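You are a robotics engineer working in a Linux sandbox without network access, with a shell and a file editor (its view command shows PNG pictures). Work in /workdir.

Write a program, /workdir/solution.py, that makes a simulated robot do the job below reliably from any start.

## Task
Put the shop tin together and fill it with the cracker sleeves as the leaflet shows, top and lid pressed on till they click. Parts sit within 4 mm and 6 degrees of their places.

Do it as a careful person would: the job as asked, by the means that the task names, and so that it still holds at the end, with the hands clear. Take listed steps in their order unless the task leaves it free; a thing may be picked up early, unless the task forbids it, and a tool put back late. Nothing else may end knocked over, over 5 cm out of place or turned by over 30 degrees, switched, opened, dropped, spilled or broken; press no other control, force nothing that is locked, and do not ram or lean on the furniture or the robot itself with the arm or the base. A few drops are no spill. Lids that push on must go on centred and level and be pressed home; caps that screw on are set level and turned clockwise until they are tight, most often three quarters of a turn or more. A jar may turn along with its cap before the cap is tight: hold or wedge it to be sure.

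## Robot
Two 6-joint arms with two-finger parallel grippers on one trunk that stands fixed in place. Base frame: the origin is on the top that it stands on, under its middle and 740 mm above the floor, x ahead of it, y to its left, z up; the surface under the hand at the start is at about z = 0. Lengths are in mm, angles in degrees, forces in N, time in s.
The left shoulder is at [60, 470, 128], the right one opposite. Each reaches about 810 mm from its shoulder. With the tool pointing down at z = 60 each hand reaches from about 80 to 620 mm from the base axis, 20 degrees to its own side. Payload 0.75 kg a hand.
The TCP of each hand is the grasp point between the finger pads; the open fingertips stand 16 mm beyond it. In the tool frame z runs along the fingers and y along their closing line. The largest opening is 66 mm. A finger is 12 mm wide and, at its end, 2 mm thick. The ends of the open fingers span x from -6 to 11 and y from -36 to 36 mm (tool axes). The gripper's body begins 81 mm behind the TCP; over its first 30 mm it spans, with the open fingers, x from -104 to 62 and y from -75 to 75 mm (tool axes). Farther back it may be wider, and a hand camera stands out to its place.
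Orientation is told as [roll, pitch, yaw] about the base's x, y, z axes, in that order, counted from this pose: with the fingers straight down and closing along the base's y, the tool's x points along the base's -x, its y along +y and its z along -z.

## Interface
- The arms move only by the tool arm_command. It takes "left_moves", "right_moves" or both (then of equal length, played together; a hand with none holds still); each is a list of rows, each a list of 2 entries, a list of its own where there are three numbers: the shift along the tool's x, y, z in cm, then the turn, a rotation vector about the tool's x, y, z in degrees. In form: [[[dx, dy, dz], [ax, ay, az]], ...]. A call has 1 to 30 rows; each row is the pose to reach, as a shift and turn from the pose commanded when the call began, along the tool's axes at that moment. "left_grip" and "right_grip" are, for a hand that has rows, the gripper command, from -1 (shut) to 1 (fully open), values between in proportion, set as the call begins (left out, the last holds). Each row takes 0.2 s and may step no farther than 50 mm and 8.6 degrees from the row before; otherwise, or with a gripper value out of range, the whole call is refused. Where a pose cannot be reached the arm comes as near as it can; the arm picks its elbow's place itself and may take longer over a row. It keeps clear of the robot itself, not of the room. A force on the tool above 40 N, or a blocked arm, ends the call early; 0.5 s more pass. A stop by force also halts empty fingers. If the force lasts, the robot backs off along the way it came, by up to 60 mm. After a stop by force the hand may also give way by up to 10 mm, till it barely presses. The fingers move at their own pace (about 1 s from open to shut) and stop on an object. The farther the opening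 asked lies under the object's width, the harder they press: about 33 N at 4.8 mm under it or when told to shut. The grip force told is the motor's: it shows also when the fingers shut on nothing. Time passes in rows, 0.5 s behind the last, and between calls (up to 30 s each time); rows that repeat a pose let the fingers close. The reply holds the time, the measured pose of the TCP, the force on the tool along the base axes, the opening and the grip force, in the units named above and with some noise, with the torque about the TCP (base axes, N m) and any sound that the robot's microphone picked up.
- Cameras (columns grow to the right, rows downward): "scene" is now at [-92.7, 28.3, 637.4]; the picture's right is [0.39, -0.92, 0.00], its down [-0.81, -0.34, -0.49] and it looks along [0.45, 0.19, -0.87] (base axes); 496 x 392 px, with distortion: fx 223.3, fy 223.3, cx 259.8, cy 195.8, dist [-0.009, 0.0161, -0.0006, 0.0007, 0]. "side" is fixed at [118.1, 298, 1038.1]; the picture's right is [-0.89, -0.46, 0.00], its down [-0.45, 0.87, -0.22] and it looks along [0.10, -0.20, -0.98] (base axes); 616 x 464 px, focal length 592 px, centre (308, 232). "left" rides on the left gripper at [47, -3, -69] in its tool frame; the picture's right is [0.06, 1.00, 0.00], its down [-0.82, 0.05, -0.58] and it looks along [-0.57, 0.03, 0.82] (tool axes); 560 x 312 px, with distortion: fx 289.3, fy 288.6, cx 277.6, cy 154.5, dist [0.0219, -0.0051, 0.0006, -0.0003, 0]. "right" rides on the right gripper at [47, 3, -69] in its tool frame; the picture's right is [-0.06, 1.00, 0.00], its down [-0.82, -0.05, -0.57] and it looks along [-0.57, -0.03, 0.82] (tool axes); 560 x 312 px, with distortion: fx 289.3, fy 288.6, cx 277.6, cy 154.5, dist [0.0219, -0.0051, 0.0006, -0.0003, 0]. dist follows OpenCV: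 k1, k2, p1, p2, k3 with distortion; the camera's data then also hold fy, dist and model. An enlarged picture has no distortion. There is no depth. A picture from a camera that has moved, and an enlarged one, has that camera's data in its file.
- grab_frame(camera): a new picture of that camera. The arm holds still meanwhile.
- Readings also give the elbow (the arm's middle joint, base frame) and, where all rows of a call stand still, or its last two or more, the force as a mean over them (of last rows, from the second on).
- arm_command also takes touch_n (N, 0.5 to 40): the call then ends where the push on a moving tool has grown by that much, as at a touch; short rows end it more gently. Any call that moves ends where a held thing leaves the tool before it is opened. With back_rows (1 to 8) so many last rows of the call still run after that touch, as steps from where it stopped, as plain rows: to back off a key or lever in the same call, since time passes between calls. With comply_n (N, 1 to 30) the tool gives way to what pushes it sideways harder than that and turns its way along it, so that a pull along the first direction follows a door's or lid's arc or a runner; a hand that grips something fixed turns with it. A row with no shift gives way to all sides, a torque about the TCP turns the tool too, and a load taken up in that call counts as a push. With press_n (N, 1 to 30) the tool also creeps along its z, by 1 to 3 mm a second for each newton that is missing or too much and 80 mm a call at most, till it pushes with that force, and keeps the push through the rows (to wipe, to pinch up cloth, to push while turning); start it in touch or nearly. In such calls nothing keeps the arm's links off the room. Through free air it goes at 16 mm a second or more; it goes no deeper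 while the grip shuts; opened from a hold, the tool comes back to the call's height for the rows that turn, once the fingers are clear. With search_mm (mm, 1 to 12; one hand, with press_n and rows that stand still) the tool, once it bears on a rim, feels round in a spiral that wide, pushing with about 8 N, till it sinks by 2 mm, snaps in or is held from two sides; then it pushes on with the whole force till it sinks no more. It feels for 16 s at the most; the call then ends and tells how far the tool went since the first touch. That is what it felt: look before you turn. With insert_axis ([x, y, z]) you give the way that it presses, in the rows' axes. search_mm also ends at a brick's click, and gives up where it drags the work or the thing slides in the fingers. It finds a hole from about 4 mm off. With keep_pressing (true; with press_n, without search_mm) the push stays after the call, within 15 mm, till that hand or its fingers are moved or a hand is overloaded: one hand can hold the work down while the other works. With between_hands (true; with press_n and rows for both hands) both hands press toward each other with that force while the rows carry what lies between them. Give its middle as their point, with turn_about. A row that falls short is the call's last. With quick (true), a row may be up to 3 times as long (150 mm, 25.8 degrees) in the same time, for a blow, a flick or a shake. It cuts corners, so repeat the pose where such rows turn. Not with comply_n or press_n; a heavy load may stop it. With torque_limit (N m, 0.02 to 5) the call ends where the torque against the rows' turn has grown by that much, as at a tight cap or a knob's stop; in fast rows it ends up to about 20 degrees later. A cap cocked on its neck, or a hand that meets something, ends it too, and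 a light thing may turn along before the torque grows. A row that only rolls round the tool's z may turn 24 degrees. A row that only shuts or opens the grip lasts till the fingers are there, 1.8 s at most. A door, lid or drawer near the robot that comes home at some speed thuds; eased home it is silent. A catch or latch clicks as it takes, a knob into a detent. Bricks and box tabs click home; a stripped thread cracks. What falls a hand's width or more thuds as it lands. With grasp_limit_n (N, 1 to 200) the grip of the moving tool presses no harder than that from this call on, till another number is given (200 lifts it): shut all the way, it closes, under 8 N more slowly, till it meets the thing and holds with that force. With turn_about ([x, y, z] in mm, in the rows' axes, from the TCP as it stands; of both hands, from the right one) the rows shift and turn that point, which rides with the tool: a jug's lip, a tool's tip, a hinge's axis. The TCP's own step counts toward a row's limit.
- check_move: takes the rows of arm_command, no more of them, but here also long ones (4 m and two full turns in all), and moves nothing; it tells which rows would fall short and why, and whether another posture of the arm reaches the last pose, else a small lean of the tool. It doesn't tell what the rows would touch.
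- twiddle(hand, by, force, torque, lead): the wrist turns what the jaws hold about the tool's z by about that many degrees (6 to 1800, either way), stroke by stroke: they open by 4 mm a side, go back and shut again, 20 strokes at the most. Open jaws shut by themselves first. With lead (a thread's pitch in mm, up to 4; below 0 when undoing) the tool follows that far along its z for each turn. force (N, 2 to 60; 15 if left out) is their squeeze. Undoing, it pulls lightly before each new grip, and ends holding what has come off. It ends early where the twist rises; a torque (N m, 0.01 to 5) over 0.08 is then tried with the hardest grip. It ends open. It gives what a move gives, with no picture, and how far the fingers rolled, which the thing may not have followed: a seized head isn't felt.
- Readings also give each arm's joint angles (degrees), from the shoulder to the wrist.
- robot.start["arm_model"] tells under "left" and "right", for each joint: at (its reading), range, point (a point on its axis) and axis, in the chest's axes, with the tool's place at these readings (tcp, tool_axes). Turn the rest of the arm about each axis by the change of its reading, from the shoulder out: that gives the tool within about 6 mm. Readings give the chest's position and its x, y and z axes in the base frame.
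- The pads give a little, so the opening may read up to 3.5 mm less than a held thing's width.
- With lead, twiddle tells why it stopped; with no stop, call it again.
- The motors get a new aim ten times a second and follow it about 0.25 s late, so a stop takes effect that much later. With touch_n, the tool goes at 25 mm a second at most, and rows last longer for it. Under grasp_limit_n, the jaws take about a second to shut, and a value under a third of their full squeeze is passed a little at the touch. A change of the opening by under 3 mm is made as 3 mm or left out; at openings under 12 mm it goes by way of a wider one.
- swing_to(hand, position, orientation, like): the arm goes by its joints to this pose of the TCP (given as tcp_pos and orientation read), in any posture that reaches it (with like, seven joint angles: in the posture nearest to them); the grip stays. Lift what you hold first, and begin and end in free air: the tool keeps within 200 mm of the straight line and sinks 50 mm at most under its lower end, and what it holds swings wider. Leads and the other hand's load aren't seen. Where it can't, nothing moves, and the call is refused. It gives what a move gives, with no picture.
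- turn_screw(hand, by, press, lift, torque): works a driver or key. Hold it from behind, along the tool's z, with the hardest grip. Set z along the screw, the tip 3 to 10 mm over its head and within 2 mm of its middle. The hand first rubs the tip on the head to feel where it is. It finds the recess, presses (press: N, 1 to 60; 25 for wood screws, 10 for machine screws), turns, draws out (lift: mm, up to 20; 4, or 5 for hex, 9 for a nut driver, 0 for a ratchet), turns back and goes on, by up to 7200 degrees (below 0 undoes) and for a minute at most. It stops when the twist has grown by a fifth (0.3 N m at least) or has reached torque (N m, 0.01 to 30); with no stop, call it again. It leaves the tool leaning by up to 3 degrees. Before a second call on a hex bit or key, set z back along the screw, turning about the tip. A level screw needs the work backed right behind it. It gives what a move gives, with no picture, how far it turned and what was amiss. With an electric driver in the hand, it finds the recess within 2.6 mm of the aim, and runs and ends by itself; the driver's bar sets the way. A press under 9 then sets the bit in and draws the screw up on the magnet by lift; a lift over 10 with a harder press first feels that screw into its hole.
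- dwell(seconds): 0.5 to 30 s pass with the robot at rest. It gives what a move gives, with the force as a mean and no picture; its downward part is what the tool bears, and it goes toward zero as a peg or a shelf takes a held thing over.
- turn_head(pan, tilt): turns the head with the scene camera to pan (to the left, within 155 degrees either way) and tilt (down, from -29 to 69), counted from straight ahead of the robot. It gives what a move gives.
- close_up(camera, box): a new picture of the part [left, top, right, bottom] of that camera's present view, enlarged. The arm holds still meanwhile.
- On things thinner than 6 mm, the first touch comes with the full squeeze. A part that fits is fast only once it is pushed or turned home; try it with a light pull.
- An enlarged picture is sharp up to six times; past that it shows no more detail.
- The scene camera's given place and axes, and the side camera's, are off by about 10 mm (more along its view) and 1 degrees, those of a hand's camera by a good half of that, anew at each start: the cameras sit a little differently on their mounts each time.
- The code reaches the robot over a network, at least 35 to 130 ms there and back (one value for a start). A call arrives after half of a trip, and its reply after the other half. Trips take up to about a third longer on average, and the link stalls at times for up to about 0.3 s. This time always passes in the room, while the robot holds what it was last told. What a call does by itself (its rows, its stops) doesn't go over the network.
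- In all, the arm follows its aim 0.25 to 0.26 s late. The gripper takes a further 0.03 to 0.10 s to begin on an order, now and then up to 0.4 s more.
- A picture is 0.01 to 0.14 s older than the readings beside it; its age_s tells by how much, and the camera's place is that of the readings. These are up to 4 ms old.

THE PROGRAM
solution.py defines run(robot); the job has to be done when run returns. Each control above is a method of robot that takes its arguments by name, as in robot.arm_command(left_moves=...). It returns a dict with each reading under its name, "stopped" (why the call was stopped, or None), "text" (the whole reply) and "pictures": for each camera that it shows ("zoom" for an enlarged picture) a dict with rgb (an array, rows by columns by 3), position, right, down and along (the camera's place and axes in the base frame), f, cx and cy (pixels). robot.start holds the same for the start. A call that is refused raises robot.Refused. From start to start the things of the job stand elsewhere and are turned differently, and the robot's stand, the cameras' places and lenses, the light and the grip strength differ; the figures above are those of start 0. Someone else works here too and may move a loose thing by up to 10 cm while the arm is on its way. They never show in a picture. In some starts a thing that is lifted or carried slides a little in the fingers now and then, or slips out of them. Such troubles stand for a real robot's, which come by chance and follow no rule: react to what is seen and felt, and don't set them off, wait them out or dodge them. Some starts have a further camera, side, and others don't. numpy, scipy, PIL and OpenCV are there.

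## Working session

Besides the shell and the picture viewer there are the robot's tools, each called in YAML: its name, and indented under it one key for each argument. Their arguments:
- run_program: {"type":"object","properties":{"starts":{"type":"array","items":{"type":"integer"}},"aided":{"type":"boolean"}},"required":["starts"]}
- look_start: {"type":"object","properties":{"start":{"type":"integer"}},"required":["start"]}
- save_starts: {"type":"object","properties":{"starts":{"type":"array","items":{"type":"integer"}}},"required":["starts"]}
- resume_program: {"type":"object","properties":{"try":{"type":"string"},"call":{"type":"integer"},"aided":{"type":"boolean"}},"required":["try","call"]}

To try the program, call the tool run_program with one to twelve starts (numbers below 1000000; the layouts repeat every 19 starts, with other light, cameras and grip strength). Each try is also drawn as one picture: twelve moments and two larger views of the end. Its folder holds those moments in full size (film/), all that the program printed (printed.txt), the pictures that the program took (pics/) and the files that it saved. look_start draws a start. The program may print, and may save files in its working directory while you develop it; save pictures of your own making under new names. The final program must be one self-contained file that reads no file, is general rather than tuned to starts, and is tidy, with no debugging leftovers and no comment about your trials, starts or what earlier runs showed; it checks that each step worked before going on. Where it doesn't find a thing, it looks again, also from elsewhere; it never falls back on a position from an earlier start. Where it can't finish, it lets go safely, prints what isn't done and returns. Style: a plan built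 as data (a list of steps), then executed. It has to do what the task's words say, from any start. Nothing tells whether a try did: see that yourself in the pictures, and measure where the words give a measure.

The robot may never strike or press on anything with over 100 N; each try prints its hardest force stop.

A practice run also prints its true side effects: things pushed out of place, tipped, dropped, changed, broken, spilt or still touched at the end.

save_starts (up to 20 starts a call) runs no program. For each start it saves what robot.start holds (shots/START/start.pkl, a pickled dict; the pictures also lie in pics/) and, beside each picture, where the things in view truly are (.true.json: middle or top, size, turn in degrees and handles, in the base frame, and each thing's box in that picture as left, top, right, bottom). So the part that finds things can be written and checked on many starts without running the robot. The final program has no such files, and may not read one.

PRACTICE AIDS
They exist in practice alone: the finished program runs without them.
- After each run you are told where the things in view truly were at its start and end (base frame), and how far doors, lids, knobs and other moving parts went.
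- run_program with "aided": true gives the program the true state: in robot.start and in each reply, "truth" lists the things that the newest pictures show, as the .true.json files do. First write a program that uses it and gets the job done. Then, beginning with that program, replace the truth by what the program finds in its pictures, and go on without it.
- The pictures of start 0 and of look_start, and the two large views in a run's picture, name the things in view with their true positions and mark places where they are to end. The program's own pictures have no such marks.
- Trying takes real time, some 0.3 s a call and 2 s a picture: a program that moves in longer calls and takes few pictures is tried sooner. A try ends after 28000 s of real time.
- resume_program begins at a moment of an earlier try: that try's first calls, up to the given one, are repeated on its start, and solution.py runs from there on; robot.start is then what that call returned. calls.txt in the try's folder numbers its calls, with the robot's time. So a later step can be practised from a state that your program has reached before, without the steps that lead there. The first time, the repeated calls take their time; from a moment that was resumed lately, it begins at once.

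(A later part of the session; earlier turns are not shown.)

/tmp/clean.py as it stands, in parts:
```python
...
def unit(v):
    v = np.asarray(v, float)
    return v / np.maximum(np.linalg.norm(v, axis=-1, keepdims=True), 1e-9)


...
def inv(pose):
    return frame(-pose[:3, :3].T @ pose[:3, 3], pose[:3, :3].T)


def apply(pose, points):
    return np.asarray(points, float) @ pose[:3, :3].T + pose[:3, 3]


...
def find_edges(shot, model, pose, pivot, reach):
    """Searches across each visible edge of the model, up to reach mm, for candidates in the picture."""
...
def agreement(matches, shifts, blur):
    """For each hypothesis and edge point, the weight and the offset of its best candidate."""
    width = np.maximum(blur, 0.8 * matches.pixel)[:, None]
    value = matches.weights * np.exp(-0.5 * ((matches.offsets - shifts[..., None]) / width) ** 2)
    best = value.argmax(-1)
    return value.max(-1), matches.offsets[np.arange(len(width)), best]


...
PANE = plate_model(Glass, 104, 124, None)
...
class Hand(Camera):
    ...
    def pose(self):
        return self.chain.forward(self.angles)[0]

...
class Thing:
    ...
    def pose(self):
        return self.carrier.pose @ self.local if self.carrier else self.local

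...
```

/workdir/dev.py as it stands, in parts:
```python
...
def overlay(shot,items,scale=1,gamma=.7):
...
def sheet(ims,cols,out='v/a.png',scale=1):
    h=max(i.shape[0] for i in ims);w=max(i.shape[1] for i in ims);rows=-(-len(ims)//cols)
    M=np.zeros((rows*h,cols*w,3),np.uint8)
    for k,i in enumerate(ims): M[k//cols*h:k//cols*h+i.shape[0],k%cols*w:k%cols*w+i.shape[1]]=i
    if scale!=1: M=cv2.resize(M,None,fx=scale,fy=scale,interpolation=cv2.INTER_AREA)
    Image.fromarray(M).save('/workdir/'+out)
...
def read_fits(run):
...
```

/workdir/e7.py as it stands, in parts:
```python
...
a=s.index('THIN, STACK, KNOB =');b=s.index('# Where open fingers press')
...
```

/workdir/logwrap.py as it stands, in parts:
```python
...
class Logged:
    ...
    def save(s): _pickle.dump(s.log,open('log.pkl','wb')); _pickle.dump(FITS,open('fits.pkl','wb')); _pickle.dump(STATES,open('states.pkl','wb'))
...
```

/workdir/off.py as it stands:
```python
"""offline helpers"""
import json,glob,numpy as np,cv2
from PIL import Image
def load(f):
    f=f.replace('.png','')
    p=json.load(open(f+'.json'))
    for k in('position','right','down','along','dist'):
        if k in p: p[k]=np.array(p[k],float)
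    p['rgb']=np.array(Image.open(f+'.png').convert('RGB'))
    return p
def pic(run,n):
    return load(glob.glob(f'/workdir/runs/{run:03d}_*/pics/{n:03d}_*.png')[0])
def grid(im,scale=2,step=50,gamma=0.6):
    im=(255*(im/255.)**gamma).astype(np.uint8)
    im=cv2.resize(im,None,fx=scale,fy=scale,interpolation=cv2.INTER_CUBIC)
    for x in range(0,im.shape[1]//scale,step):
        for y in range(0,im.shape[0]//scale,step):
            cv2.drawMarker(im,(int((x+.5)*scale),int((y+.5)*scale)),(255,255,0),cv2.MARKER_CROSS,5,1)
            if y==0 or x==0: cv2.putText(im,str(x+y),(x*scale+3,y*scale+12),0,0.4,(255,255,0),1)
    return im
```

run_program:
  starts: [1024,1025,1026,1027,1028,1029,1030,1031,1032,1033]
  aided: true

```text
start 1024: the program ran to its end; ended at 1179 s after 838 calls; force stops 0; side effects: none; picture: runs/024_start1024/film.png
truly, at the start (base frame, mm): blue shop tin middle [316.0, 10.0, 58.0], turned -90.0 degrees; clear pane middle [257.0, 155.0, 74.0], turned -72.0 degrees; clear pane middle [300.0, 169.0, 74.0], turned -72.0 degrees; clear pane middle [343.0, 183.0, 74.0], turned -72.0 degrees; white divider middle [383.0, 197.0, 62.0], turned -72.0 degrees; brown divider middle [426.0, 211.0, 62.0], turned -72.0 degrees; green cracker sleeve middle [463.0, -141.0, 63.0], turned -108.0 degrees; green cracker sleeve middle [508.0, -232.0, 63.0], turned -101.0 degrees; pink cracker sleeve middle [450.0, 48.0, 63.0], turned -53.0 degrees; pink cracker sleeve middle [489.0, -64.0, 63.0], turned -102.0 degrees; blue tin top middle [272.0, -178.0, 26.0], turned 123.0 degrees; red tin lid middle [374.0, 347.0, 20.0], turned -21.0 degrees; slotted block middle [341.0, 183.0, 17.0], turned -72.0 degrees; small green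 cracker middle [356.0, -335.0, 14.0], turned -20.0 degrees; small green cracker middle [271.0, -335.0, 14.0], turned -90.0 degrees; small green cracker middle [441.0, -335.0, 14.0], turned 50.0 degrees
truly, at the end (base frame, mm): blue shop tin middle [316.0, 11.0, 58.0], turned -90.0 degrees; clear pane middle [253.0, 13.0, 66.0], turned -90.0 degrees; clear pane middle [316.0, 74.0, 66.0], turned -1.0 degrees; clear pane middle [315.0, -52.0, 66.0], turned 0.0 degrees; white divider middle [315.0, 12.0, 54.0], turned -90.0 degrees; brown divider middle [315.0, 13.0, 54.0], turned 0.0 degrees; green cracker sleeve middle [284.0, 43.0, 67.0], turned -78.0 degrees; green cracker sleeve middle [347.0, -20.0, 67.0], turned -71.0 degrees; pink cracker sleeve middle [348.0, 42.0, 67.0], turned -69.0 degrees; pink cracker sleeve middle [285.0, -20.0, 67.0], turned -101.0 degrees; blue tin top middle [316.0, 11.0, 131.0], turned 90.0 degrees; red tin lid middle [316.0, 11.0, 163.0], turned -65.0 degrees; bamboo post middle [228.0, -558.0, 69.0], turned -90.0 degrees; small yellow cracker middle [271.0, -421.0, 14.0], turned -60.0 degrees; small green cracker middle [271.0, -335.0, 14.0], turned -90.0 degrees; small yellow cracker middle [356.0, -421.0, 14.0], turned 10.0 degrees
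The tin is put together, filled and closed.

start 1025: the program ran to its end; ended at 1272 s after 886 calls; force stops 0; side effects: none; picture: runs/024_start1025/film.png
truly, at the start (base frame, mm): blue shop tin middle [287.0, 2.0, 58.0], turned -95.0 degrees; clear pane middle [284.0, 168.0, 74.0], turned -78.0 degrees; clear pane middle [328.0, 177.0, 74.0], turned -78.0 degrees; clear pane middle [372.0, 186.0, 74.0], turned -78.0 degrees; white divider middle [414.0, 195.0, 62.0], turned -78.0 degrees; brown divider middle [459.0, 204.0, 62.0], turned -78.0 degrees; green cracker sleeve middle [629.0, -210.0, 63.0], turned -87.0 degrees; green cracker sleeve middle [452.0, -101.0, 63.0], turned -97.0 degrees; pink cracker sleeve middle [389.0, -214.0, 63.0], turned -101.0 degrees; pink cracker sleeve middle [469.0, -14.0, 63.0], turned -60.0 degrees; blue tin top middle [218.0, -175.0, 26.0], turned -81.0 degrees; red tin lid middle [76.0, 156.0, 20.0], turned 34.0 degrees; slotted block middle [370.0, 186.0, 17.0], turned -78.0 degrees; small green cracker middle [356.0, -335.0, 14.0], turned -20.0 degrees; small green cracker middle [271.0, -335.0, 14.0], turned -90.0 degrees; small green cracker middle [441.0, -335.0, 14.0], turned 50.0 degrees
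truly, at the end (base frame, mm): blue shop tin middle [287.0, 4.0, 58.0], turned -96.0 degrees; clear pane middle [225.0, 9.0, 66.0], turned -96.0 degrees; clear pane middle [294.0, 66.0, 66.0], turned -6.0 degrees; clear pane middle [281.0, -59.0, 66.0], turned -5.0 degrees; white divider middle [287.0, 3.0, 54.0], turned -96.0 degrees; brown divider middle [287.0, 3.0, 54.0], turned -6.0 degrees; green cracker sleeve middle [258.0, 38.0, 67.0], turned -47.0 degrees; green cracker sleeve middle [314.0, -31.0, 67.0], turned -89.0 degrees; pink cracker sleeve middle [251.0, -24.0, 67.0], turned -91.0 degrees; pink cracker sleeve middle [322.0, 31.0, 67.0], turned -50.0 degrees; blue tin top middle [287.0, 4.0, 131.0], turned -95.0 degrees; red tin lid middle [287.0, 4.0, 163.0], turned 59.0 degrees; bamboo post middle [228.0, -558.0, 69.0], turned -90.0 degrees; small yellow cracker middle [271.0, -421.0, 14.0], turned -60.0 degrees; small green cracker middle [271.0, -335.0, 14.0], turned -90.0 degrees; small yellow cracker middle [356.0, -421.0, 14.0], turned 10.0 degrees
The tin is put together, filled and closed.

start 1026: the program ran to its end; ended at 1273 s after 860 calls; force stops 0; side effects: none; picture: runs/024_start1026/film.png
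truly, at the start (base frame, mm): blue shop tin middle [310.0, 41.0, 58.0], turned -87.0 degrees; clear pane middle [215.0, 301.0, 74.0], turned -102.0 degrees; clear pane middle [260.0, 292.0, 74.0], turned -102.0 degrees; clear pane middle [304.0, 283.0, 74.0], turned -102.0 degrees; white divider middle [345.0, 274.0, 62.0], turned -102.0 degrees; brown divider middle [390.0, 265.0, 62.0], turned -102.0 degrees; green cracker sleeve middle [143.0, 47.0, 63.0], turned -95.0 degrees; green cracker sleeve middle [438.0, 9.0, 63.0], turned 122.0 degrees; pink cracker sleeve middle [472.0, 139.0, 63.0], turned -81.0 degrees; pink cracker sleeve middle [451.0, -89.0, 63.0], turned -82.0 degrees; blue tin top middle [303.0, -140.0, 26.0], turned 1.0 degrees; red tin lid middle [355.0, 440.0, 20.0], turned -2.0 degrees; slotted block middle [301.0, 283.0, 17.0], turned -102.0 degrees; small green cracker middle [271.0, -285.0, 14.0], turned -90.0 degrees; small green cracker middle [356.0, -285.0, 14.0], turned -20.0 degrees; small green cracker middle [441.0, -285.0, 14.0], turned 50.0 degrees
truly, at the end (base frame, mm): blue shop tin middle [310.0, 42.0, 58.0], turned -87.0 degrees; clear pane middle [247.0, 39.0, 66.0], turned -88.0 degrees; clear pane middle [312.0, -20.0, 66.0], turned -177.0 degrees; clear pane middle [306.0, 105.0, 66.0], turned 3.0 degrees; white divider middle [309.0, 43.0, 54.0], turned -88.0 degrees; brown divider middle [309.0, 42.0, 54.0], turned 2.0 degrees; green cracker sleeve middle [277.0, 70.0, 67.0], turned -58.0 degrees; green cracker sleeve middle [343.0, 11.0, 67.0], turned 64.0 degrees; pink cracker sleeve middle [339.0, 74.0, 67.0], turned -110.0 degrees; pink cracker sleeve middle [279.0, 10.0, 67.0], turned -78.0 degrees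; blue tin top middle [310.0, 42.0, 131.0], turned 3.0 degrees; red tin lid middle [310.0, 42.0, 163.0], turned -60.0 degrees; bamboo post middle [228.0, -508.0, 69.0], turned -90.0 degrees; small yellow cracker middle [271.0, -371.0, 14.0], turned -60.0 degrees; small yellow cracker middle [356.0, -371.0, 14.0], turned 10.0 degrees; post holder middle [228.0, -590.0, 10.0], turned -90.0 degrees
The tin is put together, filled and closed.

start 1027: the program ran to its end; ended at 1369 s after 996 calls; force stops 0; side effects: none; picture: runs/024_start1027/film.png
truly, at the start (base frame, mm): blue shop tin middle [361.0, 16.0, 58.0], turned 4.0 degrees; clear pane middle [279.0, 173.0, 74.0], turned -90.0 degrees; clear pane middle [324.0, 173.0, 74.0], turned -90.0 degrees; clear pane middle [369.0, 173.0, 74.0], turned -90.0 degrees; white divider middle [412.0, 173.0, 62.0], turned -90.0 degrees; brown divider middle [457.0, 174.0, 62.0], turned -90.0 degrees; green cracker sleeve middle [575.0, -203.0, 63.0], turned 161.0 degrees; green cracker sleeve middle [440.0, -128.0, 63.0], turned 128.0 degrees; pink cracker sleeve middle [199.0, 62.0, 63.0], turned 67.0 degrees; pink cracker sleeve middle [384.0, -250.0, 63.0], turned -3.0 degrees; blue tin top middle [240.0, -182.0, 26.0], turned -160.0 degrees; red tin lid middle [278.0, 345.0, 20.0], turned 45.0 degrees; slotted block middle [367.0, 173.0, 17.0], turned -90.0 degrees; small green cracker middle [356.0, -335.0, 14.0], turned -20.0 degrees; small green cracker middle [271.0, -335.0, 14.0], turned -90.0 degrees; small green cracker middle [441.0, -335.0, 14.0], turned 50.0 degrees
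truly, at the end (base frame, mm): blue shop tin middle [371.0, 16.0, 58.0], turned 5.0 degrees; clear pane middle [377.0, -46.0, 66.0], turned -174.0 degrees; clear pane middle [434.0, 21.0, 66.0], turned -85.0 degrees; clear pane middle [364.0, 168.0, 74.0], turned -90.0 degrees; white divider middle [412.0, 173.0, 62.0], turned -90.0 degrees; brown divider middle [457.0, 173.0, 62.0], turned -90.0 degrees; green cracker sleeve middle [575.0, -203.0, 63.0], turned 161.0 degrees; green cracker sleeve middle [440.0, -128.0, 63.0], turned 128.0 degrees; pink cracker sleeve middle [199.0, 62.0, 63.0], turned 67.0 degrees; pink cracker sleeve middle [384.0, -250.0, 63.0], turned -3.0 degrees; blue tin top middle [240.0, -182.0, 26.0], turned -160.0 degrees; red tin lid middle [278.0, 345.0, 20.0], turned 45.0 degrees; bamboo post middle [228.0, -558.0, 69.0], turned -90.0 degrees; small yellow cracker middle [271.0, -421.0, 14.0], turned -60.0 degrees; small green cracker middle [271.0, -335.0, 14.0], turned -90.0 degrees; small yellow cracker middle [356.0, -421.0, 14.0], turned 10.0 degrees
While trying to fit the right pane: the pane is not to be seen in its seat.
While trying to fit the right pane: the pane does not enter.
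While trying to fit the right pane: the pane does not enter.
While trying to fit the right pane: the pane does not enter.
While trying to fit the right pane: the pane does not enter.
Not done: fit the right pane.
Not done: fit the left pane.
Not done: fit the white divider.
Not done: fit the brown divider.
Not done: put a pink sleeve in at the back left.
Not done: put a pink sleeve in at the front right.
Not done: put a green sleeve in at the back right.
Not done: put a green sleeve in at the front left.
Not done: put the top on and press it till it clicks.
Not done: put the lid on and press it till it clicks.
The job is not finished.

start 1028: the program ran to its end; ended at 1243 s after 863 calls; force stops 0; side effects: none; picture: runs/024_start1028/film.png
truly, at the start (base frame, mm): blue shop tin middle [428.0, 5.0, 58.0], turned 75.0 degrees; clear pane middle [206.0, 199.0, 74.0], turned -97.0 degrees; clear pane middle [251.0, 193.0, 74.0], turned -97.0 degrees; clear pane middle [296.0, 187.0, 74.0], turned -97.0 degrees; white divider middle [338.0, 182.0, 62.0], turned -97.0 degrees; brown divider middle [383.0, 176.0, 62.0], turned -97.0 degrees; green cracker sleeve middle [401.0, -138.0, 63.0], turned -178.0 degrees; green cracker sleeve middle [398.0, -222.0, 63.0], turned 81.0 degrees; pink cracker sleeve middle [203.0, 14.0, 63.0], turned 24.0 degrees; pink cracker sleeve middle [582.0, -200.0, 63.0], turned -115.0 degrees; blue tin top middle [197.0, -166.0, 26.0], turned 80.0 degrees; red tin lid middle [321.0, 373.0, 20.0], turned -62.0 degrees; slotted block middle [294.0, 188.0, 17.0], turned -97.0 degrees; small green cracker middle [356.0, -335.0, 14.0], turned -20.0 degrees; small green cracker middle [271.0, -335.0, 14.0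], turned -90.0 degrees; small green cracker middle [441.0, -335.0, 14.0], turned 50.0 degrees
truly, at the end (base frame, mm): blue shop tin middle [430.0, 4.0, 58.0], turned 74.0 degrees; clear pane middle [491.0, -14.0, 66.0], turned -106.0 degrees; clear pane middle [447.0, 65.0, 66.0], turned -16.0 degrees; clear pane middle [414.0, -57.0, 66.0], turned 164.0 degrees; white divider middle [429.0, 3.0, 54.0], turned -106.0 degrees; brown divider middle [430.0, 3.0, 54.0], turned -16.0 degrees; green cracker sleeve middle [407.0, 42.0, 67.0], turned -164.0 degrees; green cracker sleeve middle [451.0, -33.0, 67.0], turned 80.0 degrees; pink cracker sleeve middle [391.0, -18.0, 67.0], turned 7.0 degrees; pink cracker sleeve middle [468.0, 25.0, 67.0], turned -87.0 degrees; blue tin top middle [430.0, 4.0, 131.0], turned 74.0 degrees; red tin lid middle [430.0, 4.0, 163.0], turned -124.0 degrees; bamboo post middle [228.0, -558.0, 69.0], turned -90.0 degrees; small yellow cracker middle [271.0, -421.0, 14.0], turned -60.0 degrees; small green cracker middle [271.0, -335.0, 14.0], turned -90.0 degrees; small yellow cracker middle [356.0, -421.0, 14.0], turned 10.0 degrees
The tin is put together, filled and closed.

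start 1029: the program ran to its end; ended at 1263 s after 843 calls; force stops 0; side effects: none; picture: runs/024_start1029/film.png
truly, at the start (base frame, mm): blue shop tin middle [215.0, 5.0, 58.0], turned 101.0 degrees; clear pane middle [148.0, 201.0, 74.0], turned -97.0 degrees; clear pane middle [193.0, 195.0, 74.0], turned -97.0 degrees; clear pane middle [237.0, 190.0, 74.0], turned -97.0 degrees; white divider middle [280.0, 184.0, 62.0], turned -97.0 degrees; brown divider middle [324.0, 179.0, 62.0], turned -97.0 degrees; green cracker sleeve middle [457.0, 115.0, 63.0], turned -1.0 degrees; green cracker sleeve middle [435.0, 1.0, 63.0], turned 128.0 degrees; pink cracker sleeve middle [460.0, -110.0, 63.0], turned -108.0 degrees; pink cracker sleeve middle [605.0, -233.0, 63.0], turned 8.0 degrees; blue tin top middle [253.0, -185.0, 26.0], turned -171.0 degrees; red tin lid middle [449.0, 313.0, 20.0], turned 158.0 degrees; slotted block middle [235.0, 190.0, 17.0], turned -97.0 degrees; small green cracker middle [356.0, -335.0, 14.0], turned -20.0 degrees; small green cracker middle [271.0, -335.0, 14.0], turned -90.0 degrees; small green cracker middle [441.0, -335.0, 14.0], turned 50.0 degrees
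truly, at the end (base frame, mm): blue shop tin middle [216.0, 4.0, 58.0], turned 102.0 degrees; clear pane middle [277.0, 17.0, 66.0], turned -78.0 degrees; clear pane middle [202.0, 66.0, 66.0], turned 12.0 degrees; clear pane middle [229.0, -57.0, 66.0], turned -168.0 degrees; white divider middle [216.0, 3.0, 54.0], turned -78.0 degrees; brown divider middle [216.0, 4.0, 54.0], turned 12.0 degrees; green cracker sleeve middle [179.0, 27.0, 67.0], turned -19.0 degrees; green cracker sleeve middle [255.0, -21.0, 67.0], turned -135.0 degrees; pink cracker sleeve middle [193.0, -34.0, 67.0], turned -51.0 degrees; pink cracker sleeve middle [240.0, 41.0, 67.0], turned 46.0 degrees; blue tin top middle [216.0, 4.0, 131.0], turned -168.0 degrees; red tin lid middle [216.0, 4.0, 163.0], turned 110.0 degrees; bamboo post middle [228.0, -558.0, 69.0], turned -90.0 degrees; small yellow cracker middle [271.0, -421.0, 14.0], turned -60.0 degrees; small green cracker middle [271.0, -335.0, 14.0], turned -90.0 degrees; small yellow cracker middle [356.0, -421.0, 14.0], turned 10.0 degrees
The tin is put together, filled and closed.

start 1030: the program ran to its end; ended at 1314 s after 888 calls; force stops 0; side effects: none; picture: runs/024_start1030/film.png
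truly, at the start (base frame, mm): blue shop tin middle [230.0, 38.0, 58.0], turned -86.0 degrees; clear pane middle [225.0, 188.0, 74.0], turned -71.0 degrees; clear pane middle [268.0, 203.0, 74.0], turned -71.0 degrees; clear pane middle [310.0, 218.0, 74.0], turned -71.0 degrees; white divider middle [351.0, 232.0, 62.0], turned -71.0 degrees; brown divider middle [393.0, 246.0, 62.0], turned -71.0 degrees; green cracker sleeve middle [559.0, -209.0, 63.0], turned -149.0 degrees; green cracker sleeve middle [447.0, 56.0, 63.0], turned -6.0 degrees; pink cracker sleeve middle [353.0, -25.0, 63.0], turned 69.0 degrees; pink cracker sleeve middle [441.0, -30.0, 63.0], turned 103.0 degrees; blue tin top middle [339.0, -156.0, 26.0], turned -91.0 degrees; red tin lid middle [288.0, 402.0, 20.0], turned 25.0 degrees; slotted block middle [308.0, 217.0, 17.0], turned -71.0 degrees; small green cracker middle [356.0, -335.0, 14.0], turned -20.0 degrees; small green cracker middle [271.0, -335.0, 14.0], turned -90.0 degrees; tin leaflet middle [624.0, 70.0, 133.0], turned -86.0 degrees
truly, at the end (base frame, mm): blue shop tin middle [230.0, 37.0, 58.0], turned -86.0 degrees; clear pane middle [168.0, 32.0, 66.0], turned -86.0 degrees; clear pane middle [235.0, -26.0, 66.0], turned 4.0 degrees; clear pane middle [226.0, 100.0, 66.0], turned 4.0 degrees; white divider middle [230.0, 35.0, 54.0], turned -86.0 degrees; brown divider middle [230.0, 36.0, 54.0], turned 4.0 degrees; green cracker sleeve middle [264.0, 8.0, 67.0], turned -105.0 degrees; green cracker sleeve middle [197.0, 66.0, 67.0], turned -7.0 degrees; pink cracker sleeve middle [203.0, 5.0, 67.0], turned 73.0 degrees; pink cracker sleeve middle [260.0, 70.0, 67.0], turned 120.0 degrees; blue tin top middle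 [230.0, 37.0, 131.0], turned -86.0 degrees; red tin lid middle [230.0, 37.0, 163.0], turned -16.0 degrees; bamboo post middle [228.0, -558.0, 69.0], turned -90.0 degrees; small yellow cracker middle [271.0, -421.0, 14.0], turned -60.0 degrees; small green cracker middle [271.0, -335.0, 14.0], turned -90.0 degrees; small yellow cracker middle [356.0, -421.0, 14.0], turned 10.0 degrees
While trying to put a green sleeve in at the front left: the left arm was stopped: stopped in row 7 (left hand): the held thing left the tool; the commanded pose is now the measured one.
The tin is put together, filled and closed.

start 1031: the program ran to its end; ended at 1405 s after 918 calls; force stops 0; side effects: none; picture: runs/024_start1031/film.png
truly, at the start (base frame, mm): blue shop tin middle [220.0, -40.0, 58.0], turned -91.0 degrees; clear pane middle [114.0, 117.0, 74.0], turned -93.0 degrees; clear pane middle [159.0, 115.0, 74.0], turned -93.0 degrees; clear pane middle [204.0, 113.0, 74.0], turned -93.0 degrees; white divider middle [247.0, 111.0, 62.0], turned -93.0 degrees; brown divider middle [292.0, 109.0, 62.0], turned -93.0 degrees; green cracker sleeve middle [402.0, -41.0, 63.0], turned -68.0 degrees; green cracker sleeve middle [382.0, -121.0, 63.0], turned 11.0 degrees; pink cracker sleeve middle [353.0, -262.0, 63.0], turned 12.0 degrees; pink cracker sleeve middle [552.0, -297.0, 63.0], turned -33.0 degrees; blue tin top middle [160.0, -237.0, 26.0], turned 21.0 degrees; red tin lid middle [86.0, 286.0, 20.0], turned 115.0 degrees; slotted block middle [202.0, 113.0, 17.0], turned -93.0 degrees; small green cracker middle [306.0, -385.0, 14.0], turned -20.0 degrees; small green cracker middle [391.0, -385.0, 14.0], turned 50.0 degrees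; tin leaflet middle [582.0, 98.0, 133.0], turned -87.0 degrees
truly, at the end (base frame, mm): blue shop tin middle [220.0, -40.0, 58.0], turned -90.0 degrees; clear pane middle [157.0, -39.0, 66.0], turned -90.0 degrees; clear pane middle [220.0, -103.0, 66.0], turned 180.0 degrees; clear pane middle [220.0, 23.0, 66.0], turned 0.0 degrees; white divider middle [219.0, -42.0, 54.0], turned -90.0 degrees; brown divider middle [220.0, -42.0, 54.0], turned 0.0 degrees; green cracker sleeve middle [190.0, -9.0, 67.0], turned -71.0 degrees; green cracker sleeve middle [250.0, -70.0, 67.0], turned 26.0 degrees; pink cracker sleeve middle [250.0, -12.0, 67.0], turned 43.0 degrees; pink cracker sleeve middle [190.0, -71.0, 67.0], turned -4.0 degrees; blue tin top middle [220.0, -40.0, 131.0], turned 0.0 degrees; red tin lid middle [220.0, -40.0, 163.0], turned 115.0 degrees; small yellow cracker middle [221.0, -471.0, 14.0], turned -60.0 degrees; small green cracker middle [221.0, -385.0, 14.0], turned -90.0 degrees; bamboo post middle [178.0, -608.0, 69.0], turned -90.0 degrees; small yellow cracker middle [306.0, -471.0, 14.0], turned 10.0 degrees
The tin is put together, filled and closed.

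start 1032: the program ran to its end; ended at 1264 s after 875 calls; force stops 0; side effects: none; picture: runs/024_start1032/film.png
truly, at the start (base frame, mm): blue shop tin middle [285.0, -51.0, 58.0], turned -88.0 degrees; clear pane middle [207.0, 148.0, 74.0], turned -97.0 degrees; clear pane middle [252.0, 143.0, 74.0], turned -97.0 degrees; clear pane middle [297.0, 137.0, 74.0], turned -97.0 degrees; white divider middle [339.0, 131.0, 62.0], turned -97.0 degrees; brown divider middle [384.0, 125.0, 62.0], turned -97.0 degrees; green cracker sleeve middle [429.0, -177.0, 63.0], turned -100.0 degrees; green cracker sleeve middle [466.0, -299.0, 63.0], turned 107.0 degrees; pink cracker sleeve middle [383.0, -267.0, 63.0], turned -118.0 degrees; pink cracker sleeve middle [447.0, 15.0, 63.0], turned -21.0 degrees; blue tin top middle [202.0, -241.0, 26.0], turned -101.0 degrees; red tin lid middle [310.0, 310.0, 20.0], turned -21.0 degrees; slotted block middle [294.0, 137.0, 17.0], turned -97.0 degrees; tin leaflet middle [593.0, 43.0, 133.0], turned -90.0 degrees; small green cracker middle [306.0, -385.0, 14.0], turned -20.0 degrees; small green cracker middle [391.0, -385.0, 14.0], turned 50.0 degrees
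truly, at the end (base frame, mm): blue shop tin middle [285.0, -52.0, 58.0], turned -88.0 degrees; clear pane middle [222.0, -56.0, 66.0], turned -88.0 degrees; clear pane middle [287.0, -115.0, 66.0], turned -178.0 degrees; clear pane middle [283.0, 11.0, 66.0], turned 2.0 degrees; white divider middle [286.0, -52.0, 54.0], turned -88.0 degrees; brown divider middle [285.0, -53.0, 54.0], turned -177.0 degrees; green cracker sleeve middle [317.0, -81.0, 67.0], turned -66.0 degrees; green cracker sleeve middle [253.0, -22.0, 67.0], turned 140.0 degrees; pink cracker sleeve middle [315.0, -21.0, 67.0], turned -84.0 degrees; pink cracker sleeve middle [255.0, -85.0, 67.0], turned -18.0 degrees; blue tin top middle [285.0, -52.0, 131.0], turned -87.0 degrees; red tin lid middle [285.0, -52.0, 163.0], turned -79.0 degrees; small yellow cracker middle [221.0, -471.0, 14.0], turned -60.0 degrees; small green cracker middle [221.0, -385.0, 14.0], turned -90.0 degrees; small yellow cracker middle [306.0, -471.0, 14.0], turned 10.0 degrees; bamboo post middle [178.0, -608.0, 69.0], turned -90.0 degrees
The tin is put together, filled and closed.

start 1033: the program ran to its end; ended at 1272 s after 843 calls; force stops 0; side effects: none; picture: runs/024_start1033/film.png
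truly, at the start (base frame, mm): blue shop tin middle [276.0, 23.0, 58.0], turned 161.0 degrees; clear pane middle [259.0, 252.0, 74.0], turned -102.0 degrees; clear pane middle [303.0, 243.0, 74.0], turned -102.0 degrees; clear pane middle [347.0, 233.0, 74.0], turned -102.0 degrees; white divider middle [389.0, 225.0, 62.0], turned -102.0 degrees; brown divider middle [433.0, 215.0, 62.0], turned -102.0 degrees; green cracker sleeve middle [425.0, -204.0, 63.0], turned -19.0 degrees; green cracker sleeve middle [465.0, -95.0, 63.0], turned -93.0 degrees; pink cracker sleeve middle [551.0, -334.0, 63.0], turned 149.0 degrees; pink cracker sleeve middle [453.0, 73.0, 63.0], turned 166.0 degrees; blue tin top middle [223.0, -173.0, 26.0], turned -163.0 degrees; red tin lid middle [146.0, 220.0, 20.0], turned 169.0 degrees; slotted block middle [345.0, 234.0, 17.0], turned -102.0 degrees; small green cracker middle [356.0, -335.0, 14.0], turned -20.0 degrees; small green cracker middle [271.0, -335.0, 14.0], turned -90.0 degrees; small green cracker middle [441.0, -335.0, 14.0], turned 50.0 degrees
truly, at the end (base frame, mm): blue shop tin middle [276.0, 21.0, 58.0], turned 162.0 degrees; clear pane middle [295.0, 81.0, 66.0], turned -18.0 degrees; clear pane middle [216.0, 42.0, 66.0], turned -108.0 degrees; clear pane middle [335.0, 1.0, 66.0], turned 72.0 degrees; white divider middle [277.0, 21.0, 54.0], turned -18.0 degrees; brown divider middle [277.0, 21.0, 54.0], turned -108.0 degrees; green cracker sleeve middle [237.0, 2.0, 67.0], turned 82.0 degrees; green cracker sleeve middle [314.0, 41.0, 67.0], turned -81.0 degrees; pink cracker sleeve middle [296.0, -15.0, 67.0], turned 146.0 degrees; pink cracker sleeve middle [257.0, 61.0, 67.0], turned 149.0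 degrees; blue tin top middle [276.0, 21.0, 131.0], turned 162.0 degrees; red tin lid middle [276.0, 21.0, 163.0], turned 164.0 degrees; bamboo post middle [228.0, -558.0, 69.0], turned -90.0 degrees; small yellow cracker middle [271.0, -421.0, 14.0], turned -60.0 degrees; small green cracker middle [271.0, -335.0, 14.0], turned -90.0 degrees; small yellow cracker middle [356.0, -421.0, 14.0], turned 10.0 degrees
The tin is put together, filled and closed.
```

```bash
cd /workdir; python ev.py 024 | grep "^##" | cut -c1-260 | sed 's/f[0-9]* check lid[^p]*//' | cut -c4-; sed -n '/== 3/,/TROUBLE/p' runs/024_start1027/out.txt | grep -v confirm | cut -c1-150; cat vf.py
```

```text
024_start1024 838/1178 pane(63.0,-2,0) pane(63.0,0,0) pane(63.0,-1,0) w(-1,-1,0;0) b(-2,-1,0;0) g(-32,-32)=1.4 g(31,31)=0.0 p(-31,32)=1.0 p(31,-31)=0.0 top(0,0,131) lid(0,0,163)
024_start1025 886/1272 pane(62.2,2,0) pane(62.4,0,0) pane(63.3,1,0) w(1,0,0;0) b(1,0,0;0) g(-31,-32)=1.4 g(32,31)=1.1 p(32,-33)=2.0 p(-31,32)=1.1 top(0,0,131) lid(0,0,163)
024_start1026 860/1273 pane(63.1,-0,-0) pane(62.0,-1,-0) pane(63.1,-1,-0) w(-1,-1,-0;-1) b(-0,-1,-0;-1) g(-30,-31)=1.4 g(33,31)=1.7 p(-30,31)=0.7 p(30,-33)=1.8 top(0,0,131) lid(0,0,163)
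024_start1027 985/1349 f315 held up [-0.1 1.9 -8.2] le pane(62.3,1,0) pane(63.2,-1,0)
024_start1028 863/1243 pane(63.6,-0,0) pane(63.3,0,0) pane(63.0,-1,0) w(-1,1,0;0) b(-1,-0,0;0) g(30,33)=1.8 g(-30,-30)=1.4 p(-32,31)=1.0 p(31,-31)=0.4 top(0,0,131) lid(0,0,163)
024_start1029 843/1262 pane(62.4,0,0) pane(63.6,1,0) pane(62.4,-0,0) w(-1,0,0;0) b(0,0,0;0) g(30,31)=0.9 g(-33,-33)=2.5 p(-32,30)=1.5 p(31,-31)=0.3 top(0,0,131) lid(0,0,163)
024_start1030 888/1314 pane(62.2,1,-0) pane(63.2,1,-0) pane(63.1,0,-0) w(2,-0,-0;0) b(1,-0,-0;0) g(31,32)=0.9 g(-31,-31)=0.3 p(30,-29)=2.1 p(-31,32)=1.2 top(0,0,131) lid(0,0,163)
024_start1031 918/1405 pane(63.0,-1,0) pane(63.0,-0,0) pane(63.0,0,0) w(2,-1,0;0) b(2,0,0;0) g(-31,-30)=1.0 g(30,30)=1.4 p(-28,30)=3.2 p(31,-30)=1.0 top(0,0,131) lid(0,0,163)
024_start1032 875/1263 pane(63.1,2,0) pane(63.0,-0,0) pane(63.0,0,0) w(0,1,0;0) b(1,-0,0;1) g(30,31)=0.9 g(-31,-31)=0.1 p(-30,31)=1.1 p(32,-31)=0.9 top(0,0,131) lid(0,0,163)
024_start1033 843/1272 pane(62.9,0,0) pane(63.6,-1,0) pane(62.3,1,0) w(-1,-0,0;0) b(-1,-0,0;0) g(31,30)=0.9 g(-30,-31)=1.1 p(-30,28)=3.1 p(30,-32)=1.3 top(0,0,131) lid(0,0,163)
87/129 f101 == 3 fit the front pane real 266
88/129 f101 take pane right lean 48 cost 12.05
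116/200 f107 watch pane 0.59 220 [-0.9 0.3 0.2 0.2 0.5 0] z 134.61 open 2 T- [6.5 4.7 0.6] tilt 0
125/208 f111 watch pane 0.57 218 [0.3 0.4 -0.3 -0.1 -0.2 -0.1] z 120.76 open 2 T- [7.5 4.7 -0.1] tilt 0
136/219 f115 watch pane 0.58 163 [-0.6 -0.4 -0.6 0.1 0.3 0] z 90.38 open 2 T- [7 3.6 0.1] tilt 0
142/232 f115 down drop 12 left 1.17
152/246 f118 check pane 0.28 149 [-1 -0.3 1.5 -0.5 1 -0.1] 2 T- [8.5 2.9 0] tilt 0
154/253 f118 == 4 fit the right pane real 381
155/253 f118 take pane left lean 24 cost 9.79
180/289 f124 watch pane 0.57 302 [1.3 0.7 0.2 0 0 -0.2] z 133.84 open 2 T- [7.4 4.9 0.4] tilt 0
186/293 f128 watch pane 0.53 312 [-0.1 -0.2 0 -0.2 0.2 0] z 120.3 open 2 T- [5.6 4.4 0.7] tilt 0
195/302 f132 watch pane 0.58 267 [0.7 0.4 -0.1 0.3 -0.6 0.2] z 91.36 open 2 T- [5.6 4.9 0.6] tilt 1
201/315 f132 down drop 16 left 1.48
210/328 f135 check pane 0.24 149 [0.7 0.8 0.5 -0.5 -0.2 -0.2] 2 T- [8 5.9 0] tilt 0
215/340 f138 check pane 0.15 287 [1 0.9 0.1 -0.4 -0.1 -0.2] 3 T- [8 5.9 0] tilt 0
220/352 f141 check pane 0.14 436 [0.7 0.9 0.3 -0.3 -0.1 0] 4 T- [8 5.9 0] tilt 0
220/352 f141 TROUBLE the pane is not to be seen in its seat
"""vf.py RUN idx.. : overlays of logged fits (yellow fit, cyan guess with g)"""
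from dev import *
import sys
L,F=read_fits(sys.argv[1])
if len(sys.argv)==2:
    print(' '.join('%d:%s/%s/%.2f'%(k,f['model'],''.join(c[0] for c in f['cams']),f['fit'].score) for k,f in enumerate(F)))
else:
    ims=[]
    for a in sys.argv[2:]:
        f=F[int(a.rstrip('gn'))];m=globals()[f['model']]
        for sh in f['load'](): ims.append(overlay(sh,[] if a[-1]=='n' else [(m,f['fit'].pose)]+([(m,f['guess'],(0,255,255))] if a[-1]=='g' else [])))
    sheet(ims,min(3,len(ims)) if len(ims)!=4 else 2)
```

```bash
cd /workdir && python vf.py 024_start1027 141 141n && python -c "
from PIL import Image
im=Image.open('/workdir/v/a.png');print(im.size)
import numpy as np
" && cat > t_v.py <<'E'
from dev import *
L,F=read_fits('024_start1027');f=F[141];S=f['load']()
ims=[overlay(s,[(PANE,f['fit'].pose)]) for s in S]+[overlay(s,[]) for s in S]
sheet(ims,4,scale=.85)
E
python t_v.py
```

```text
(1680, 1164)
```

View /workdir/v/a.png

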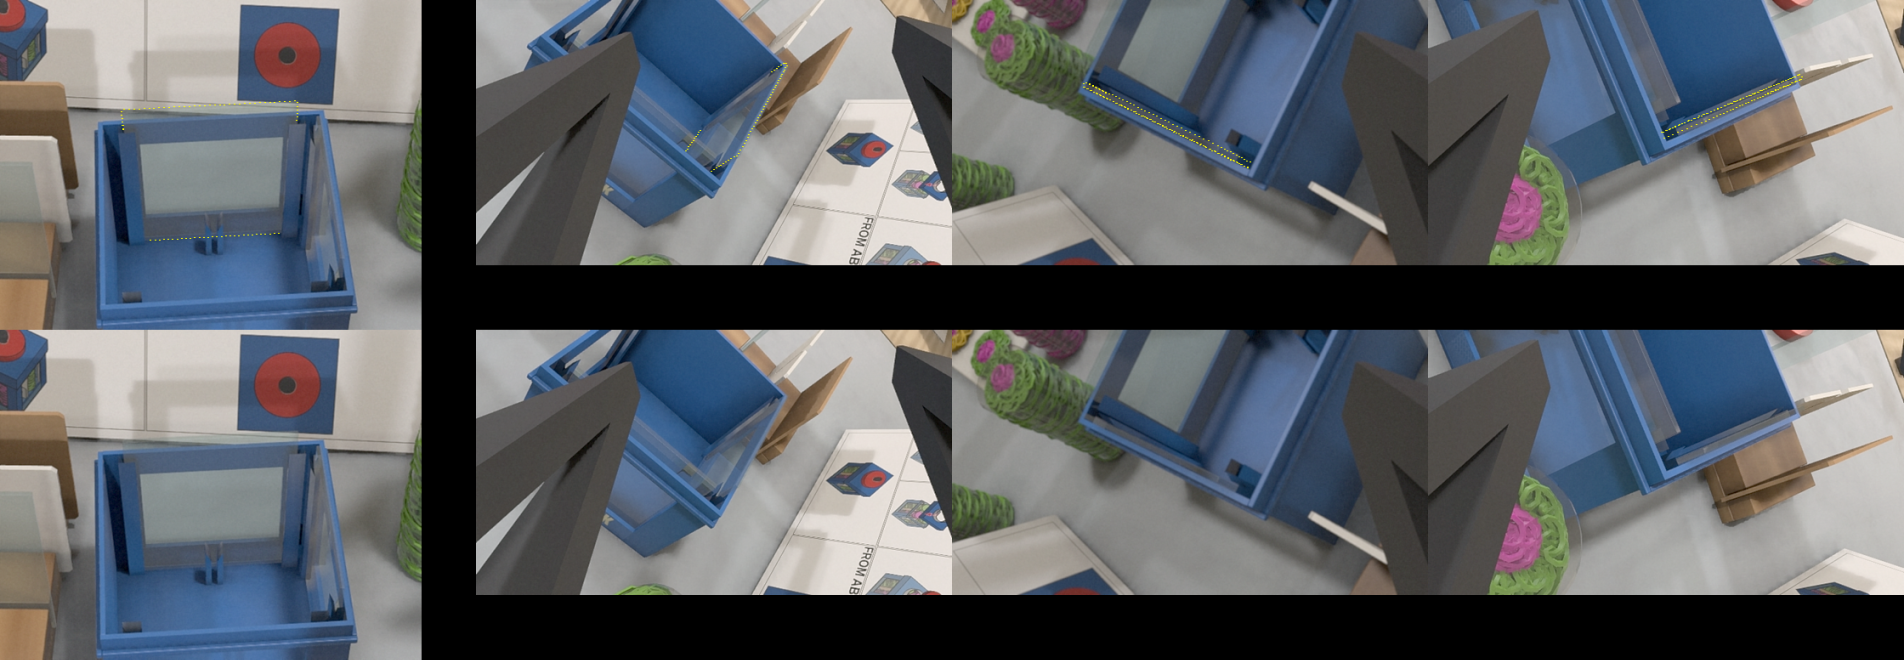

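```bash
cd /workdir && cat > t_ang.py <<'E'
from dev import *
import re
R=[]
for run in sorted(glob.glob('runs/024*')+glob.glob('runs/020*')):
    L,F=read_fits(run);O=open(run+'/out.txt').read();done=set()
    for m in re.finditer(r'f(\d+) (check|watch) pane',O):
        k=int(m.group(1));f=max(F[k-2],F[k],key=lambda f:f['fit'].score);P=f['fit'].pose
        if m.group(2)=='watch' and not 110<P[2,3]<128: continue
        for s in f['load']():
            if s.tag in done: continue
            done.add(s.tag)
            mt=find_edges(s,PANE,P,P[:3,3],1.5)
            if mt is None: continue
            eye=apply(inv(P),s.pose[:3,3]);ang=np.degrees(np.arcsin(abs(unit(eye-[0,0,100 if m.group(2)=='check' else 30])[1])))
            w=agreement(mt,np.zeros(len(mt.pixel)),.3)[0];loc=apply(inv(P),mt.points)
            top=loc[:,2]>110;bot=loc[:,2]<1
            R.append((m.group(2)=='check',s.tag[1]=='scene',ang,w.mean(),len(w),w[top].mean() if top.any() else np.nan,w[bot].mean() if bot.any() else np.nan,w[~top&~bot].mean() if (~top&~bot).any() else np.nan))
R=np.array(R,float);np.save('/tmp/ang.npy',R)
import warnings;warnings.simplefilter('ignore')
for c in (0,1):
  for sc in (1,0):
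    print('check' if c else 'watch','scene' if sc else 'hand')
    for a,b in ((0,3),(3,6),(6,10),(10,15),(15,25),(25,40),(40,90)):
        k=(R[:,0]==c)&(R[:,1]==sc)&(R[:,2]>=a)&(R[:,2]<b)
        if k.any(): print('  ',a,b,'n',k.sum(),'score %.2f min %.2f count %d top %.2f bottom %.2f sides %.2f'%(R[k,3].mean(),R[k,3].min(),R[k,4].mean(),*np.nanmean(R[k,5:],0)))
E
python t_ang.py
```

```text
watch scene
   0 3 n 8 score 0.34 min 0.23 count 88 top 0.37 bottom 0.28 sides 0.37
   3 6 n 6 score 0.29 min 0.19 count 68 top 0.46 bottom 0.26 sides 0.30
   6 10 n 13 score 0.34 min 0.20 count 79 top 0.63 bottom 0.19 sides 0.42
   10 15 n 6 score 0.26 min 0.18 count 67 top 0.28 bottom 0.03 sides 0.45
   15 25 n 5 score 0.52 min 0.21 count 115 top 0.51 bottom 0.42 sides 0.59
   25 40 n 19 score 0.43 min 0.21 count 147 top 0.42 bottom 0.48 sides 0.41
   40 90 n 29 score 0.67 min 0.40 count 168 top 0.60 bottom 0.49 sides 0.76
watch hand
   10 15 n 27 score 0.45 min 0.29 count 127 top 0.50 bottom 0.36 sides 0.47
   15 25 n 13 score 0.51 min 0.31 count 127 top 0.45 bottom 0.41 sides 0.59
   25 40 n 17 score 0.59 min 0.42 count 158 top 0.49 bottom 0.68 sides 0.60
   40 90 n 31 score 0.51 min 0.31 count 172 top 0.41 bottom 0.53 sides 0.53
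check scene
   0 3 n 8 score 0.14 min 0.08 count 117 top 0.18 bottom 0.16 sides 0.07
   3 6 n 7 score 0.14 min 0.05 count 74 top 0.15 bottom 0.12 sides 0.13
   6 10 n 13 score 0.21 min 0.11 count 69 top 0.22 bottom 0.07 sides 0.30
   10 15 n 5 score 0.08 min 0.06 count 65 top 0.06 bottom 0.09 sides 0.23
   15 25 n 9 score 0.39 min 0.07 count 57 top 0.38 bottom 0.11 sides 0.38
   25 40 n 13 score 0.57 min 0.43 count 59 top 0.59 bottom 0.48 sides 0.59
   40 90 n 4 score 0.46 min 0.38 count 75 top 0.52 bottom 0.28 sides 0.66
check hand
   0 3 n 2 score 0.09 min 0.07 count 148 top 0.10 bottom 0.00 sides 0.07
   10 15 n 3 score 0.10 min 0.06 count 63 top 0.08 bottom 0.01 sides 0.30
   15 25 n 14 score 0.54 min 0.31 count 50 top 0.58 bottom 0.13 sides 0.12
   25 40 n 27 score 0.49 min 0.00 count 67 top 0.60 bottom 0.07 sides 0.48
   40 90 n 37 score 0.41 min 0.13 count 70 top 0.51 bottom 0.09 sides 0.53
```

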